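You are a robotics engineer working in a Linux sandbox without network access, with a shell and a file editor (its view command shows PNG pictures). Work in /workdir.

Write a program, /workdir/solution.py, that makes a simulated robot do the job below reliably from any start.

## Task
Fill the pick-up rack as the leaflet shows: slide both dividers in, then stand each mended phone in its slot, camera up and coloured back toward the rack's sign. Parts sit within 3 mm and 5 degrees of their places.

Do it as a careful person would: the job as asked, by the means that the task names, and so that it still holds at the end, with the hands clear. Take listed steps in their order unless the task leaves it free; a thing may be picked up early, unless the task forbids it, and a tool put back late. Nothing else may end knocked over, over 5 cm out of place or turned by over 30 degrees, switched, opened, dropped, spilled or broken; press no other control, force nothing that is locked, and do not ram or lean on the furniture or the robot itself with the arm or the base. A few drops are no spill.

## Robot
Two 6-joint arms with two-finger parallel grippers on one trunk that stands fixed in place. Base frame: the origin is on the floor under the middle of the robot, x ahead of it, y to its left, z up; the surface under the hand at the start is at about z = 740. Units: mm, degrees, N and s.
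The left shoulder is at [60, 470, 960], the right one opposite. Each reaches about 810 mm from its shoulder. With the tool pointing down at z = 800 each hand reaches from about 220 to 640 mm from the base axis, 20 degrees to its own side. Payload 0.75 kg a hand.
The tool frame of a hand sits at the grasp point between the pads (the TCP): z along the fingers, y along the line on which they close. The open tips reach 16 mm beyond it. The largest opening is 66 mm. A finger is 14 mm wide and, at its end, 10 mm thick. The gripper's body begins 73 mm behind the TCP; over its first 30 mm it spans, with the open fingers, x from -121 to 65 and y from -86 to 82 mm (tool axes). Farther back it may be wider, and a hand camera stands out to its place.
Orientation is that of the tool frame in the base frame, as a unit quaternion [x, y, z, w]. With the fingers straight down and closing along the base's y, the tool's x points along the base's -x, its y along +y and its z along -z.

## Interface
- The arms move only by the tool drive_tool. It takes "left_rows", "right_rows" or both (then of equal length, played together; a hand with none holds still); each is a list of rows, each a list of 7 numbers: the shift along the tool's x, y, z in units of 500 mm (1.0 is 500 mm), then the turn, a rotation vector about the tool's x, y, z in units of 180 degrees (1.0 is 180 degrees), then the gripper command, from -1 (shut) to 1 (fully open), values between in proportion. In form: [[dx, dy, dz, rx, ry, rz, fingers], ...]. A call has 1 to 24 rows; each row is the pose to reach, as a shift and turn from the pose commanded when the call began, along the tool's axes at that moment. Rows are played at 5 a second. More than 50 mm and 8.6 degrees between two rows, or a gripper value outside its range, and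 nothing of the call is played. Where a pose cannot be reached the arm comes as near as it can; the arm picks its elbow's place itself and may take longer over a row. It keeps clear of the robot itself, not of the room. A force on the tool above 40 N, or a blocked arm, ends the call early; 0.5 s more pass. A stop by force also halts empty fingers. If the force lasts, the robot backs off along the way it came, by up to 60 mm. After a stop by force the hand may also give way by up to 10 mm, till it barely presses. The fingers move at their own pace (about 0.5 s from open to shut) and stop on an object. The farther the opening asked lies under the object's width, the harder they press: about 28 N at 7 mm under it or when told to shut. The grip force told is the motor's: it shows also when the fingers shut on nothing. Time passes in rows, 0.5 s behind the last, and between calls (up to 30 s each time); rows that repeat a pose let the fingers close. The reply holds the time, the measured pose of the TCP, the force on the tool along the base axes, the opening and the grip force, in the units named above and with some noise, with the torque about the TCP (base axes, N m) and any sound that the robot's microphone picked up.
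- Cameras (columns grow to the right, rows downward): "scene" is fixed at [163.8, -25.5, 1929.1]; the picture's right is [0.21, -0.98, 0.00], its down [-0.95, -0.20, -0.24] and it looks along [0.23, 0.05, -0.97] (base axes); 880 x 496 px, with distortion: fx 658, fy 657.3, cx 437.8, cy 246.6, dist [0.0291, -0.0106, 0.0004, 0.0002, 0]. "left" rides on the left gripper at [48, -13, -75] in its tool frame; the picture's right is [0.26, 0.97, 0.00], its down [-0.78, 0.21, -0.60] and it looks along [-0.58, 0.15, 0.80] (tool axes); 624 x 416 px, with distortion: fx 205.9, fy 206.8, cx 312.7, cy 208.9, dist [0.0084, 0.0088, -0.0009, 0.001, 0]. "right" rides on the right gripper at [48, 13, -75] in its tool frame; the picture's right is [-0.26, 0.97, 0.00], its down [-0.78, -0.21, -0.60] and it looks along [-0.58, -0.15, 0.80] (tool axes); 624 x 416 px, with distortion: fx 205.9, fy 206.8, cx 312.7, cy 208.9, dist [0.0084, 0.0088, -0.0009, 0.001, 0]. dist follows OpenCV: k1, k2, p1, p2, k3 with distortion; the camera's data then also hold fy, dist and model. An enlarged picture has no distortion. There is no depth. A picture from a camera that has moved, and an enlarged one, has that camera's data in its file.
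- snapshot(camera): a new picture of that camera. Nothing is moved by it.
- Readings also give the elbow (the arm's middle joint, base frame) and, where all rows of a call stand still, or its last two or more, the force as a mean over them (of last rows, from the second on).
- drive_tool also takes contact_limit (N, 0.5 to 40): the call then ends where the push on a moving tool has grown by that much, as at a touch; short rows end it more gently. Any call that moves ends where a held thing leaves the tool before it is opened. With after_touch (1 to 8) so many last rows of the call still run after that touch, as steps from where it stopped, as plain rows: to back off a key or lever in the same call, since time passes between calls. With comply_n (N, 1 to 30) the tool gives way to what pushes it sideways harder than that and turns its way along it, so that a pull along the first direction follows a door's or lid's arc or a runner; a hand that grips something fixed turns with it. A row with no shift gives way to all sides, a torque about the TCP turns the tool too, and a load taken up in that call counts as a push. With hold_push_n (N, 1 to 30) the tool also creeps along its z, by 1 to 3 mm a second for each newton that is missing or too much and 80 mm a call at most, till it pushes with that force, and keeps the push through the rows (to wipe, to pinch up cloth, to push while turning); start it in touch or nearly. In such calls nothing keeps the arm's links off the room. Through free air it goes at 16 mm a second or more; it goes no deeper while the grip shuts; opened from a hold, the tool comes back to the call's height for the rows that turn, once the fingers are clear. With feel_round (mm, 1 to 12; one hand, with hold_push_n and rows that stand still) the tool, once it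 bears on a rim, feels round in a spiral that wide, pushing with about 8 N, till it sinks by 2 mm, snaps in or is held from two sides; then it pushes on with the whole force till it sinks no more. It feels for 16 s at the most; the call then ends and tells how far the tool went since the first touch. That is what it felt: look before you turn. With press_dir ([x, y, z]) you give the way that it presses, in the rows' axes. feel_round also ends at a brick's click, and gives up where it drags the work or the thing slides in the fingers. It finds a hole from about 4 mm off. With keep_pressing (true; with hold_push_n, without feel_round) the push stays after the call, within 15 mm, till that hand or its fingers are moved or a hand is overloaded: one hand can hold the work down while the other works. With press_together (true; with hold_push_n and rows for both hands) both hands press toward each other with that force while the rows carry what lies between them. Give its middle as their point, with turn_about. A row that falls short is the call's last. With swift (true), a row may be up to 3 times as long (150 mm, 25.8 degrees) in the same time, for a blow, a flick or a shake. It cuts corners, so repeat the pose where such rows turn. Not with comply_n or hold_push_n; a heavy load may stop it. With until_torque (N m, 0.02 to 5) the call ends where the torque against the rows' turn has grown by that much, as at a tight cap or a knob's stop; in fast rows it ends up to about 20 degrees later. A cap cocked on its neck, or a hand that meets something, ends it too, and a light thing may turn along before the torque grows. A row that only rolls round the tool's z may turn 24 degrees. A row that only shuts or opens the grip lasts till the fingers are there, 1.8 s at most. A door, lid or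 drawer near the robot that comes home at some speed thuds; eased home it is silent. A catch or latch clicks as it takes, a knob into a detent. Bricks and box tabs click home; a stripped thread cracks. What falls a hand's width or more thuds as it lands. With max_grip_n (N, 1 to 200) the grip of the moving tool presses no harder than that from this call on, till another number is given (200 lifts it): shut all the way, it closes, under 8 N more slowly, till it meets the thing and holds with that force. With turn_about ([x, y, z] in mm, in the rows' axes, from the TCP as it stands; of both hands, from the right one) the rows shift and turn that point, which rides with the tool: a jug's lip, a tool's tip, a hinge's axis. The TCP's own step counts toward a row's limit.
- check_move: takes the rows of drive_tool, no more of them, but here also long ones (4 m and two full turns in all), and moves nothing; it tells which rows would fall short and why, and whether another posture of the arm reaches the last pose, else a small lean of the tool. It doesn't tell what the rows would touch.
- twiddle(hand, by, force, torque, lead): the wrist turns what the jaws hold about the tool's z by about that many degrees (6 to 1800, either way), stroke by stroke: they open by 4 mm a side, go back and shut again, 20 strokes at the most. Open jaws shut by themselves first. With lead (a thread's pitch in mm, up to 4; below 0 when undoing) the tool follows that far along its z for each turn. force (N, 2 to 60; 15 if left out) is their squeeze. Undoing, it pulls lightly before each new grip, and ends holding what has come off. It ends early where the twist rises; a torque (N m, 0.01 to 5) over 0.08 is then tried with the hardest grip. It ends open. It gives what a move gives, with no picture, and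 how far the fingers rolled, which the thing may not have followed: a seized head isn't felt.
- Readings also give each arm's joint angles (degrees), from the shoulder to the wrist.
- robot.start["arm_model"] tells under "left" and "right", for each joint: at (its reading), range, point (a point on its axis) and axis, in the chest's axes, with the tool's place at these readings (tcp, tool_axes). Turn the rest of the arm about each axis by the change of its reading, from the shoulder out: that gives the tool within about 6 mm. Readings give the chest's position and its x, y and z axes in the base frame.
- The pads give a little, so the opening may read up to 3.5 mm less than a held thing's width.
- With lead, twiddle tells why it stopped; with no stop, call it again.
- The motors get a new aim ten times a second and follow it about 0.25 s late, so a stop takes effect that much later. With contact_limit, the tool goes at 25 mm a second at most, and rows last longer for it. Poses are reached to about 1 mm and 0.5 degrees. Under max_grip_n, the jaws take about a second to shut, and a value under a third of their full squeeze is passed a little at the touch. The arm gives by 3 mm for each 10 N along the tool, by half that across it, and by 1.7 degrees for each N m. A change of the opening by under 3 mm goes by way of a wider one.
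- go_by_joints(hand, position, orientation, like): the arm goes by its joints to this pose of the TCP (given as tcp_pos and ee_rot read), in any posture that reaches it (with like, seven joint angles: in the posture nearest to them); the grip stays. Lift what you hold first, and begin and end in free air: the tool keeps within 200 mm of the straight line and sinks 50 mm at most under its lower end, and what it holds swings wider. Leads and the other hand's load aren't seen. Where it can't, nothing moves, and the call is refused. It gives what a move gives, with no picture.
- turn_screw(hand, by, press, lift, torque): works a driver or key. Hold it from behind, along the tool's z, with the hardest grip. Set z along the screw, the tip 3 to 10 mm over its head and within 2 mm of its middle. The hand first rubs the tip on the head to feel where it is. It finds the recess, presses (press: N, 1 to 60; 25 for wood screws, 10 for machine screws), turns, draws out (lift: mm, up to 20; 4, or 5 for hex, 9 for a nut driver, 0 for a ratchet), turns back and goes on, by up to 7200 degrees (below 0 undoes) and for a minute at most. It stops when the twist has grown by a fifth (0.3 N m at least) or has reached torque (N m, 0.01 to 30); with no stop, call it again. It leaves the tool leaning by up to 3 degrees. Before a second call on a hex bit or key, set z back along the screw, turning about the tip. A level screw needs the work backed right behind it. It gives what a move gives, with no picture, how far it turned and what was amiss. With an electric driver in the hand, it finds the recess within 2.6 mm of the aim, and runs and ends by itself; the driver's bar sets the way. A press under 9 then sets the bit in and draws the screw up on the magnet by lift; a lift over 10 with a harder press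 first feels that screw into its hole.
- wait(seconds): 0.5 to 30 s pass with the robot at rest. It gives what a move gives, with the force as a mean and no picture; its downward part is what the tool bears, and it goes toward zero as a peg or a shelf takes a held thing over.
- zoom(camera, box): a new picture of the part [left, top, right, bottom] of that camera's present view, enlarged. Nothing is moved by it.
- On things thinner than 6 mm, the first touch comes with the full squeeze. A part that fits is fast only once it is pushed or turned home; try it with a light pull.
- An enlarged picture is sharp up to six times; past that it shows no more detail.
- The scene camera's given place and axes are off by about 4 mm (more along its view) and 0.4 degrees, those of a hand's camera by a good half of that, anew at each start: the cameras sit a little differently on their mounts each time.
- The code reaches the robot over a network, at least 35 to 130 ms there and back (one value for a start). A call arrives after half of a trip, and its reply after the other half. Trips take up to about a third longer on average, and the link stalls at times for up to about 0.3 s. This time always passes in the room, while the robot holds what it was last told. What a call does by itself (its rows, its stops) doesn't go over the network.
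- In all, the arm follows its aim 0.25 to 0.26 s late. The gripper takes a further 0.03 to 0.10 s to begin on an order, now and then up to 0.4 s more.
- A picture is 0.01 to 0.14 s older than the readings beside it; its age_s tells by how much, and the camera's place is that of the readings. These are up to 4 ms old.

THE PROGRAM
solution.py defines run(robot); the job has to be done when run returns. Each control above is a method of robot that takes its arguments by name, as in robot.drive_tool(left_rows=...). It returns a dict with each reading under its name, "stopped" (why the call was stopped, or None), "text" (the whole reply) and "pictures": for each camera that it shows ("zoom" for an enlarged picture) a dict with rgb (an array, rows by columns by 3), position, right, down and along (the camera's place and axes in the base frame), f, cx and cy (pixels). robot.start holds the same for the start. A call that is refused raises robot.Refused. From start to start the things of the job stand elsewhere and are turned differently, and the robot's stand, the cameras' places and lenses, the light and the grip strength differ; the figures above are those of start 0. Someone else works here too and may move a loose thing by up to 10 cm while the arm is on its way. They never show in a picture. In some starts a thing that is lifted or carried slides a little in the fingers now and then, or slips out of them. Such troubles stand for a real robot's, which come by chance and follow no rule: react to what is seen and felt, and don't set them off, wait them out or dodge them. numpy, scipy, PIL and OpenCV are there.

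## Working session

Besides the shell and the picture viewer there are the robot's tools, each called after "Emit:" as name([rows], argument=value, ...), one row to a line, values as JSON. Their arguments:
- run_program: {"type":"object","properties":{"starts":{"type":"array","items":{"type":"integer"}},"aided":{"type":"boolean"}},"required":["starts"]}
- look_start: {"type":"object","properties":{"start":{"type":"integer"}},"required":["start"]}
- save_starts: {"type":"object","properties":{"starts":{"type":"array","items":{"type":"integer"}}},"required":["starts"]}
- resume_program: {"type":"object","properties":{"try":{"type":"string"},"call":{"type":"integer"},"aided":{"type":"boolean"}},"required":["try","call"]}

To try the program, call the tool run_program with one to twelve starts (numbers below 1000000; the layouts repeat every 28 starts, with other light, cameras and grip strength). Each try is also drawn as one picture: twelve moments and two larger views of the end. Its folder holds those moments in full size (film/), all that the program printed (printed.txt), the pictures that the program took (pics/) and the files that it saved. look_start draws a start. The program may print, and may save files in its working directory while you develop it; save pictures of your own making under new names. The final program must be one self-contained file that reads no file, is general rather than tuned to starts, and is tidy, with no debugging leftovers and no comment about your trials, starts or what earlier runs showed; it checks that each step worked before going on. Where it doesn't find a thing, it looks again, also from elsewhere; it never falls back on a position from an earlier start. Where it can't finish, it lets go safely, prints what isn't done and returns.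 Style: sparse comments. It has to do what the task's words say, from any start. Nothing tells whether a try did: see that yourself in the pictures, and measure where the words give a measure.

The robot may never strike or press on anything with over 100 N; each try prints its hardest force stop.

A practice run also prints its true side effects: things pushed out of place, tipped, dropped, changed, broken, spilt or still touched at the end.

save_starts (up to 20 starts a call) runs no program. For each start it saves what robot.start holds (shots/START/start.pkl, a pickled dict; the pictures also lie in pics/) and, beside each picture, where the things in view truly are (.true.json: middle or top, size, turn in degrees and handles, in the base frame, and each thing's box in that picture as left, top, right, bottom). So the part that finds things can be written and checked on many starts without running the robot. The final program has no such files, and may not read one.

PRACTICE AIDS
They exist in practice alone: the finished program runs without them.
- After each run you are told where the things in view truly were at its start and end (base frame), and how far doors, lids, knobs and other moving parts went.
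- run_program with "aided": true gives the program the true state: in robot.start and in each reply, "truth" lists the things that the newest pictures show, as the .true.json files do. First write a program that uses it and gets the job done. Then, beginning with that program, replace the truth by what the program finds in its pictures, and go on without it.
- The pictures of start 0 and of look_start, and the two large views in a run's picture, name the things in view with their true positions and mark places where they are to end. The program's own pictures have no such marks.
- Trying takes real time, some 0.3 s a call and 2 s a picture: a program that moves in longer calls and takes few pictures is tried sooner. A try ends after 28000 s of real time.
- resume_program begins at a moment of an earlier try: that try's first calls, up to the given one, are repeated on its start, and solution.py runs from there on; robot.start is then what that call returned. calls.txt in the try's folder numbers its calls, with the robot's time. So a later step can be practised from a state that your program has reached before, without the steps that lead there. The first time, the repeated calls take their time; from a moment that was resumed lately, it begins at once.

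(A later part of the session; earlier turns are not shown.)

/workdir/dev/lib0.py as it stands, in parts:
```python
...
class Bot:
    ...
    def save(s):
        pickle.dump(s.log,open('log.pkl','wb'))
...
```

View /workdir/runs/039_start2859/film.png

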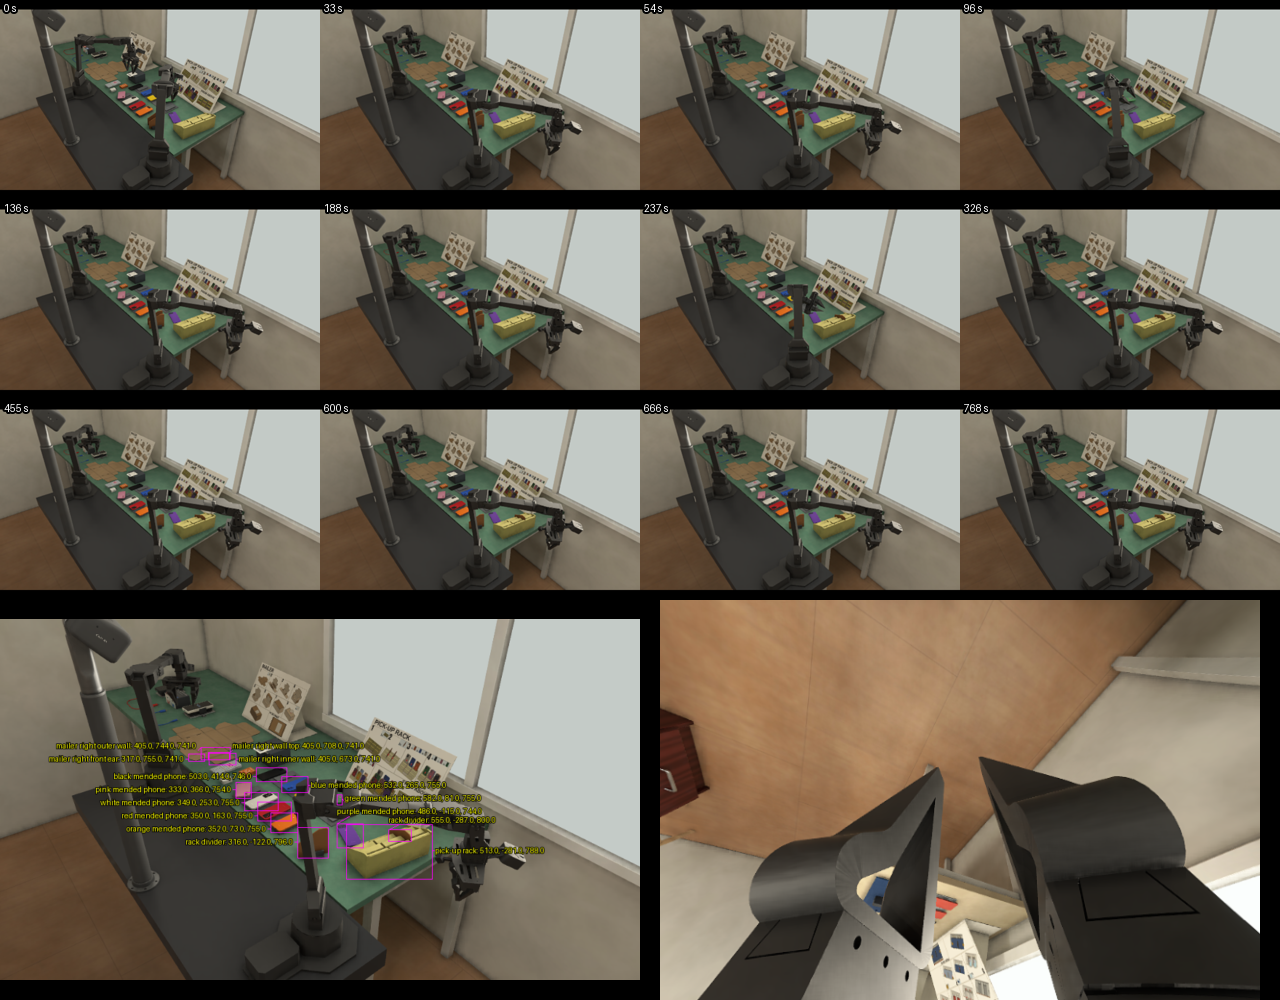

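```bash
cd /workdir/runs/039_start2859; python3 - <<'EOF'
import glob, json, numpy as np
from PIL import Image, ImageDraw
fs=sorted(glob.glob('pics/*.png')); print(len(fs))
fs=fs[-48:]
W=Image.new('RGB',(8*200,6*160))
for i,f in enumerate(fs):
    im=Image.open(f).convert('RGB'); im.thumbnail((200,160)); ImageDraw.Draw(im).text((2,2),f[5:9],fill='yellow'); W.paste(im,(i%8*200,i//8*160))
W.save('/tmp/m2859.png')
EOF
tail -60 calls.txt | awk '{printf "%s:%s ", $1,$4}'; cd /workdir/dev; sed -n 100,183p p8_bench.py; sed -n 234,330p p8_bench.py; grep -n "not where it was" p*.py; grep -n -A42 "    def pick(" p9_job.py
```

```text
685
710:zoom 711:zoom 712:zoom 713:zoom 714:zoom 715:zoom 716:zoom 717:zoom 718:zoom 719:zoom 720:zoom 721:zoom 722:zoom 723:zoom 724:zoom 725:zoom 726:zoom 727:zoom 728:zoom 729:zoom 730:zoom 731:zoom 732:zoom 733:zoom 734:drive_tool 735:zoom 736:drive_tool 737:zoom 738:zoom 739:zoom 740:zoom 741:zoom 742:zoom 743:zoom 744:zoom 745:zoom 746:zoom 747:zoom 748:zoom 749:zoom 750:zoom 751:zoom 752:zoom 753:zoom 754:zoom 755:zoom 756:zoom 757:zoom 758:zoom 759:zoom 760:zoom 761:zoom 762:zoom 763:zoom 764:zoom 765:drive_tool 766:drive_tool 767:zoom 768:drive_tool 769:drive_tool             if arm.load and arm.load not in but:
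                pieces.append(apply(arm.load_pose(), arm.load.block))
        return Solid(pieces)

    def zoom(self, camera, points, margin=12):
        """An enlarged picture in which the arms are known to hide things."""
        view = self.rig.zoom(camera, points, margin)
        for arm in self.rig.arms.values():
            if arm.side != camera:
                view.blockers.append((Solid(arm_pieces(arm)), inv(view.T)))
        return view

    def fit(self, thing, view, T, root):
        M, own = inv(view.T) @ T, view.blockers
        u = view.project(apply(T, thing.block))
        view.blockers = list(own)
        for other in self.things:
            where = T @ other.seat if other in self.riders(thing) else other.pose
            if self.holder(other):
                where = self.holder(other).load_pose()
            if other is not thing and where is not None:
                v = view.project(apply(where, other.block))
                if (v.max(0) > u.min(0)).all() and (v.min(0) < u.max(0)).all():
                    view.blockers.append((other.solid, inv(view.T) @ where))
        if thing.solid is DIVIDER and self.loose(thing):
            view.blockers.append((STAND, M))
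        fit = fit_rack(view, M, root) if thing is self.rack else \
            fit_outline(view, thing.solid, M, root, COLOURS[thing.colour])
        if thing.solid is DIVIDER or thing.solid is PHONE and aspect(fit.M) > -0.6:
            fit = fit._replace(quality=fit.quality / self.off_colour(thing, view, fit.M))
        view.blockers = own
        return fit

    def off_colour(self, thing, view, M):
        """1 for a fitting colour, else more. Each enlarged picture has its own exposure and may wash a phone out."""
        seen, exposures = tone(view.colour_of(thing.solid, M)), (1, 1.2, 1.45, 1.75) if thing.solid is PHONE else [1]
        far = min(unlike(seen, view.tone_of(thing.colour, exposure)) for exposure in exposures)
        return max(1, far / (2.2 if self.loose(thing) else 4))

    def measure(self, thing, view):
        """Fits a thing at rest near where it is believed to be, and failing that a little way off or lying level."""
        T = levelled(thing.pose) if thing is self.rack else thing.pose
        doubts = (np.eye(4), thing.doubt), (inv(T) @ view.T, self.calibration.doubt(view))
        fit = self.fit(thing, view, T, spread(*doubts))
        nudge = np.eye(4), NUDGED
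        if self.racked(thing):
            nudge = inv(T) @ self.rack.pose, NUDGED * [1, 1, 0, 0, 0, 1]
        guesses = [(T, spread(*doubts, nudge))]
        if thing.solid is PHONE and self.loose(thing):
            guesses.insert(0, (laid_flat(T), spread((np.eye(4), [3, 3, 4, 0.5, 0.5, 2]), doubts[1])))
        for guess in guesses:
            if fit.quality < (0.62 if thing is self.rack else 0.76):
                other = self.fit(thing, view, *guess)
                fit = other if other.quality > max(fit.quality + 0.07, 0.6) else fit
        return fit

    def note(self, thing, view, fit):
        thing.pose = view.T @ fit.M
        if self.racked(thing):
            self.rack.expect(thing.pose if thing is self.rack else thing.pose @ inv(thing.seat), AT_REST)
            for each in self.riders(self.rack):
                each.pose = self.rack.pose @ each.seat
        elif thing.solid is DIVIDER:
            # In its stand a divider's foot is level.
            level = pose(rx(-np.degrees(np.arcsin(thing.pose[2, 1]))))
            thing.pose = thing.pose @ shift(z=80) @ level @ shift(z=-80)
            thing.doubt = STANDING * (1 if view.camera == "scene" else 0.5)
        elif view.camera != "scene":
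            thing.doubt = FINE
        else:
            # From afar a phone's height and tilt hardly show. With bare table all round it, it lies flat.
            flat = (self.ground_under(apply(thing.pose, AROUND)) == TABLE).mean() > 0.95
            ray = thing.pose[:3, 3] - view.T[:3, 3]
            thing.pose[:3, 3] = view.T[:3, 3] + ray * ((TABLE + 4 if flat else LEVEL - 2) - view.T[2, 3]) / ray[2]
            if flat:
                thing.expect(laid_flat(thing.pose), FLAT)

    def from_above(self, thing):
        view = self.zoom("scene", self.extent(thing), 10)
        fit = self.measure(thing, view)
        if fit.quality < 0.48:
            raise Trouble(f"the {thing.name} is not where it was")
        return view, fit

    def likely_poses(self, thing, top, face_down, hints):
        """Yields poses on the table at which a thing may be, each with an enlarged picture."""
        riders, divider = self.riders(thing), thing.solid is DIVIDER
        twins = [t for t in self.resting(thing) if divider and t.solid is DIVIDER and self.loose(t)]
        for T in [*hints, *(twin.pose @ shift(x) for twin in twins for x in (-TWIN_GAP, TWIN_GAP))]:
            yield T, self.zoom(top.view.camera, apply(T, thing.block), 10)
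        height = {RACK: TABLE, PHONE: LEVEL, DIVIDER: TABLE + 4}[thing.solid]
        colours = ["screen"] if face_down else [t.colour for t in [thing] + riders]
        points = np.vstack([thing.block] + [apply(t.seat, t.block) for t in riders])
        likeness = top.likeness(*colours) * self.free(top, thing, *riders)
        likeness *= self.on_table(top, 75 if thing is self.rack else 15)
        if divider:
            likeness = cv2.dilate(likeness, np.ones((3, 3)))
        turns = stances(height, 8, 360 if riders or divider else 180, ry(180 * face_down))
        for score, T in top.match(likeness, points, turns, 10 if divider else 4):
            if score > 0.05:
                close = TopView(self.zoom(top.view.camera, apply(T, points), 10))
                likeness = close.likeness(*colours) * self.free(close, thing, *riders)
                turns = [pose(rz(a) @ T[:3, :3], (0, 0, height)) for a in range(-12, 13, 3)]
                yield close.match(likeness, points, turns, 1, T[:2, 3])[0][1], close.view

    def merit(self, thing, top, view, fit):
        """How much a fit looks like the thing itself, and not like print, a mat or what was mistaken for it before."""
        merit, T = fit.quality, view.T @ fit.M
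        if thing.solid is PHONE:
            merit *= plainness(view, fit.M) ** 0.5
        if thing.solid is PHONE and aspect(fit.M) > 0:
            # Only in the overview are the colours steady enough to tell one phone from another.
            seen = tone(top.view.colour_of(PHONE, inv(top.view.T) @ T))
            far = {phone: unlike(seen, top.view.tone_of(phone.colour)) for phone in self.phones}
            merit /= max(1, far[thing] / 2.2, 0.7 + 3 * (far[thing] - min(far.values())))
            merit *= 1 if abs(camera_end(view, fit.M)) > 1 else 0.8
        if view.camera == "scene":
            merit *= 0.7 ** sum(apart(blank, T)[0] < 20 for blank in thing.blanks)
        return merit

    def find(self, thing, top, least=0.5, face_down=False, hints=()):
        """Searches the table for a thing and checks the likely places in enlarged pictures."""
        phone, best = thing.solid is PHONE, (least - 0.1 * bool(self.riders(thing)), None, None)
        enough = 0.58 if thing is self.rack else 0.72
        for T, view in self.likely_poses(thing, top, face_down, hints):
            for variant in [shift(y=y) for y in (0, 13, -13)] if phone else [pose(rz(0)), pose(rz(180))]:
                fit = self.fit(thing, view, T @ variant, np.diag(ROUGH if phone else UPRIGHT))
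                best = max(best, (self.merit(thing, top, view, fit), view, fit), key=lambda b: b[0])
                if phone and (best[0] > enough or fit.quality < 0.25):
                    break
            if best[1] and best[0] > enough:
                break
        _, view, fit = best
        if view is None:
            return False
        thing.doubt, thing.end = FAIR, 0.0
        self.note(thing, view, fit)
        if phone:
            thing.weigh_ends(camera_end(view, fit.M))
        return True

    def overview(self, camera="scene"):
        return TopView(self.zoom(camera, lattice(AREA, 60), 0))

    def survey_rack(self):
        """Measures the rack from above, where it was or wherever it is now. Returns the picture, if it is seen."""
        known = [] if self.rack.pose is None else [self.rack.pose]
        for search in False, True:
            if self.find(self.rack, self.overview(), hints=known) if search else known:
                view = self.zoom("scene", self.extent(self.rack), 10)
                fit = self.measure(self.rack, view)
                if fit.quality > (0.45 if search and self.riders(self.rack) else 0.55):
                    self.note(self.rack, view, fit)
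                    return view
        return None

    def survey(self):
        """Finds the rack and all that lies loose, from the scene camera. What an arm hides is taken to stay put."""
        if not self.fixtures:
            self.rig.gain = self.rig.gain * self.overview().white_balance()
        top = self.overview()
        loose = [t for t in self.phones + self.dividers if self.loose(t)]
        loose = [t for t in loose if t.pose is None or not top.view.hidden(apply(inv(top.view.T), t.points())).any()]
        hints = {t: [t.pose] if t.pose is not None and t.pose[2, 3] < CLUTTER + 10 else [] for t in loose}
        for thing in loose:
            thing.expect(None)
        self.fixtures = []
        self.survey_rack()
        self.survey_table(top)
        for least, thing in product((0.7, 0.5), loose):
            if thing.pose is None:
                self.find(thing, top, least, hints=hints[thing])
        self.survey_printer(top)
p8_bench.py:181:            raise Trouble(f"the {thing.name} is not where it was")
p9_job.py:72:            raise Trouble(f"the {thing.name} is not where it was")
p9_job.py:507:            raise Trouble(f"the {thing.name} is not where it was")
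521:    def pick(self, thing):
522-        if thing.solid is DIVIDER:
523-            self.view_divider(thing)
524-        else:
525-            self.bench.survey_ground(self.bench.overview())
526-        keep = None
527-        for _ in range(4):
528-            arm, grasp = self.choose_grasp(thing, keep)
529-            if thing.solid is PHONE and (arm is None or len(thing.misses) > 3) and self.drag(thing):
530-                return
531-            if arm is None:
532-                raise Trouble(f"the {thing.name} is out of reach")
533-            T = thing.pose @ grasp.G @ shift(z=-STANDOFF)
534-            distance, angle = apart(arm.tool(), T)
535-            if keep and distance < 25 and angle < 15:
536-                break
537-            self.park(self.other(arm))
538-            arm.opening = grasp.opening
539-            if thing.misses and not keep and thing.solid is PHONE:
540-                self.go_to_view(arm, thing.pose[:3, 3], 190, lambda q, C: 8 * C[:, 2, 2])
541-            else:
542-                self.go(arm, T)
543-            self.sight(arm, thing, grasp)
544-            keep = arm, arm.joints(thing.pose @ grasp.G)
545-        else:
546-            raise Trouble(f"no steady view of the {thing.name}")
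547-        thing.home = thing.pose if thing.home is None else thing.home
548-        self.close_on(arm, thing, grasp, lambda: self.look(arm, thing, 0.5))
549-        if thing.solid is DIVIDER:
550-            self.lean_inward(arm, thing)
551-        self.rig.line(arm, shift(z=45) @ arm.tool(), 0.4, free=False)
552-        self.inspect_load(arm)
553-
554-    def lean_inward(self, arm, thing):
555-        """Tips a divider toward the middle of its stand: leaning outward, it would jam and lift the stand."""
556-        P = arm.load_pose()
557-        places = [t.pose if t.home is None else t.home for t in self.bench.dividers if t is not thing]
558-        offsets = [apply(inv(P), T[:3, 3]) for T in places if T is not None]
559-        lean = sum(1.2 * np.sign(p[0]) for p in offsets if np.linalg.norm(p) < 55)
560-        self.rig.line(arm, shift(z=2) @ P @ pose(ry(lean + np.degrees(P[2, 0]))) @ arm.grasp.G, 0.25, free=False)
561-
562-    def hand_over(self, giver):
563-        taker, thing = self.other(giver), giver.load
```

View /tmp/m2859.png

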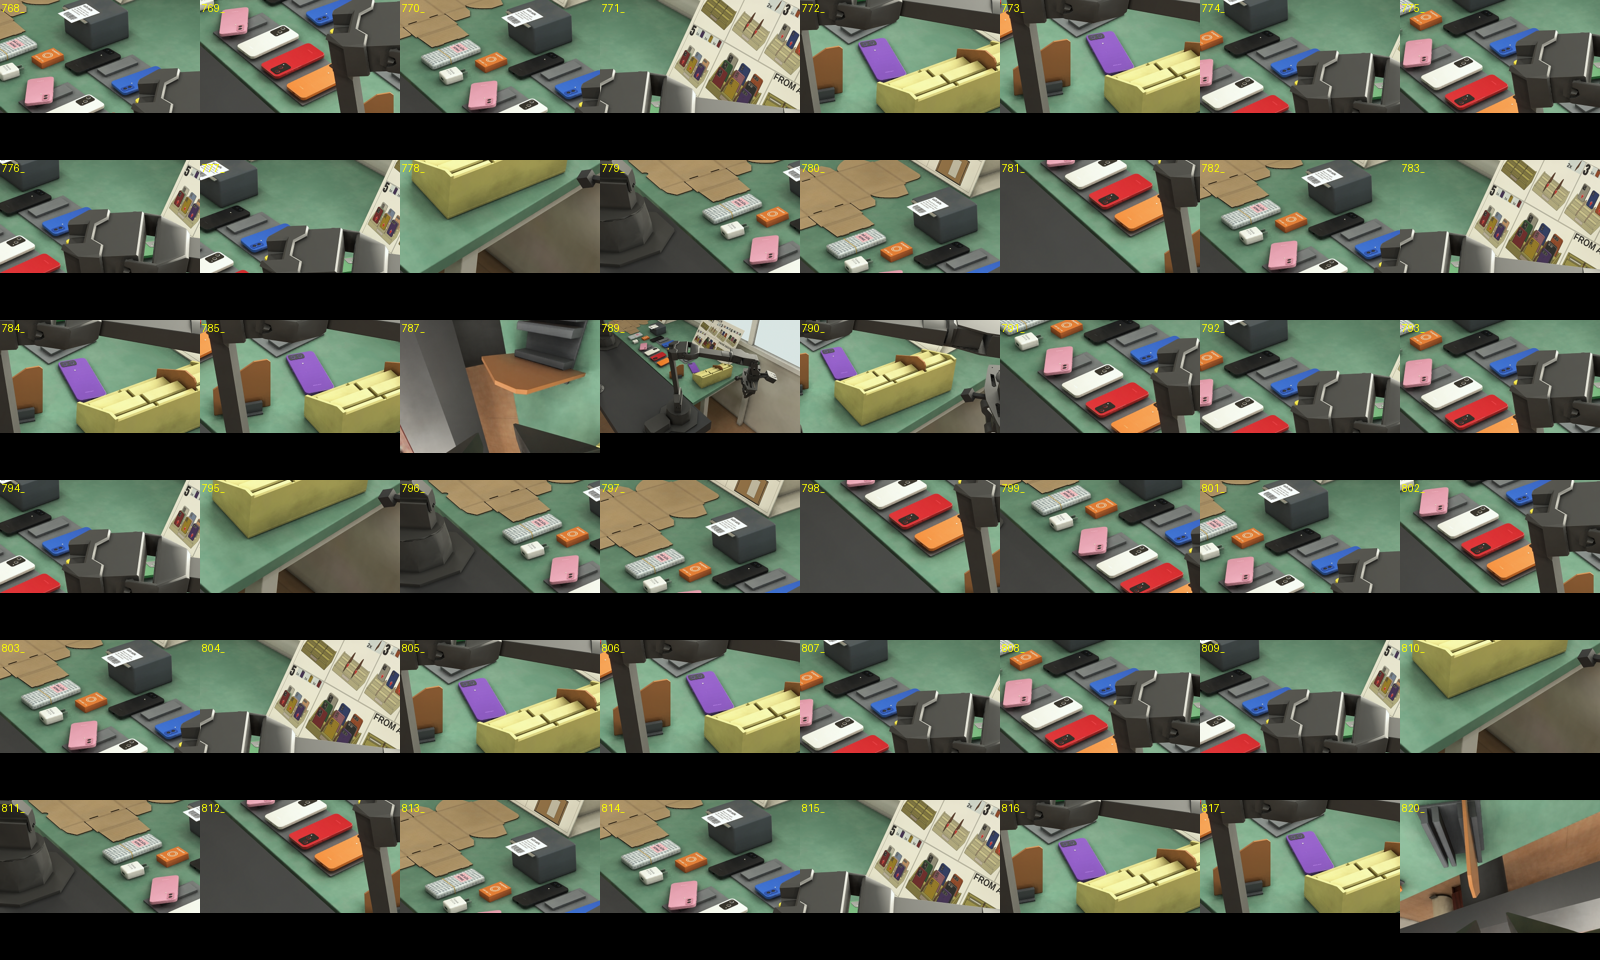

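View /workdir/runs/039_start2853/film.png

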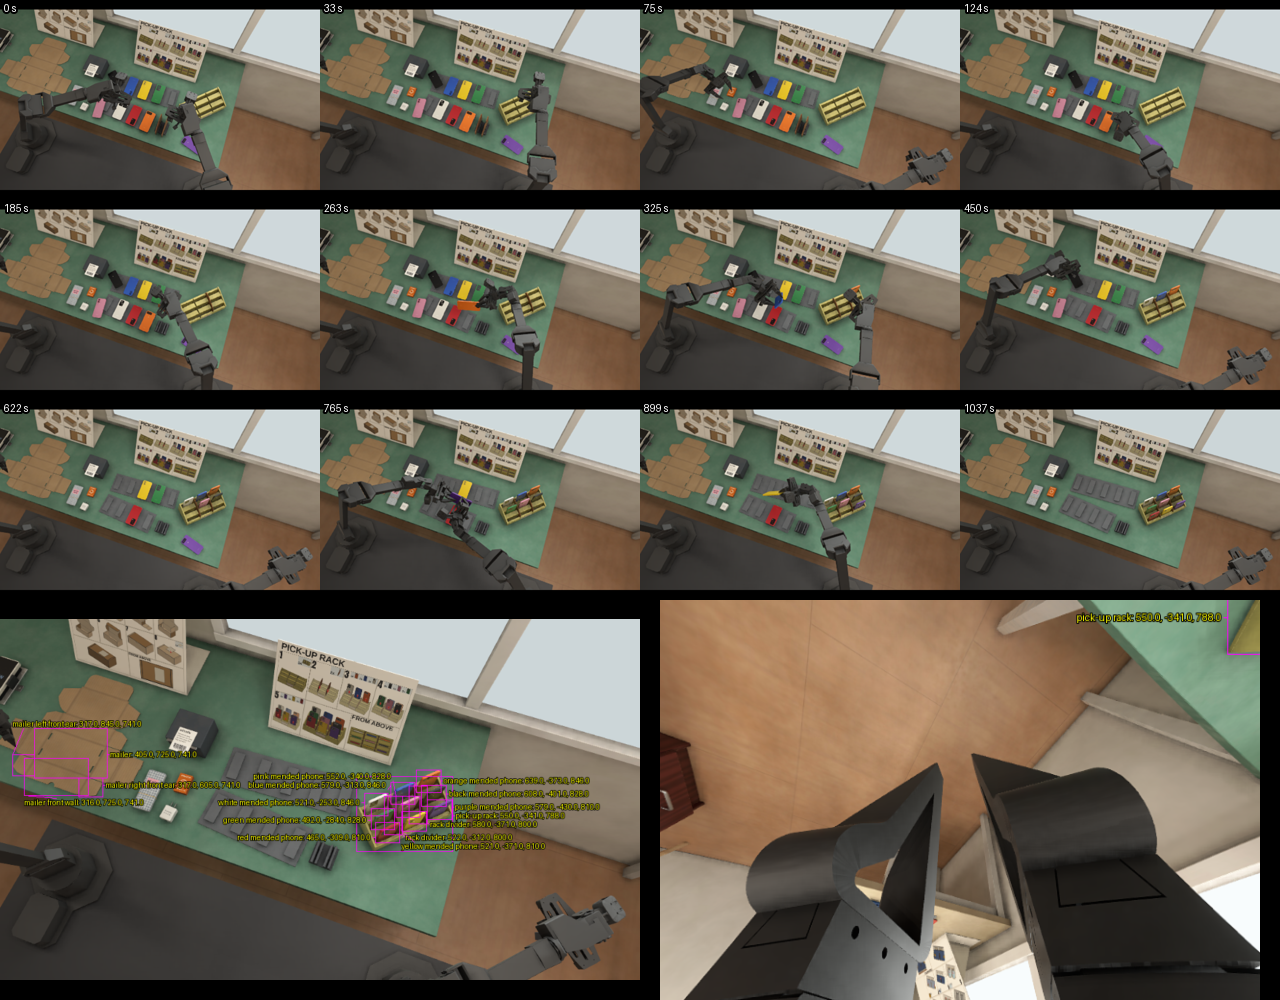

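```bash
cd /workdir; cat dev/old/v18/p[0-9]_*.py | cmp - solution.py && echo "same as tested"; grep -nE "open\(|truth|pickle|imwrite|\.save\(|np\.load" solution.py; grep -nE "^(import|from) " solution.py; grep -c "print(" solution.py
```

```text
same as tested
1:from collections import namedtuple
2:from functools import cached_property, lru_cache
3:from itertools import combinations, product
4:from types import SimpleNamespace
6:import cv2
7:import numpy as np
8:from scipy.fft import irfft2, next_fast_len, rfft2
9:from scipy.linalg import block_diag
10:from scipy.ndimage import gaussian_filter1d, maximum_filter, maximum_filter1d, minimum_filter
11:from scipy.sparse.csgraph import dijkstra
12:from scipy.spatial import ConvexHull
13:from scipy.spatial.transform import Rotation
6
```

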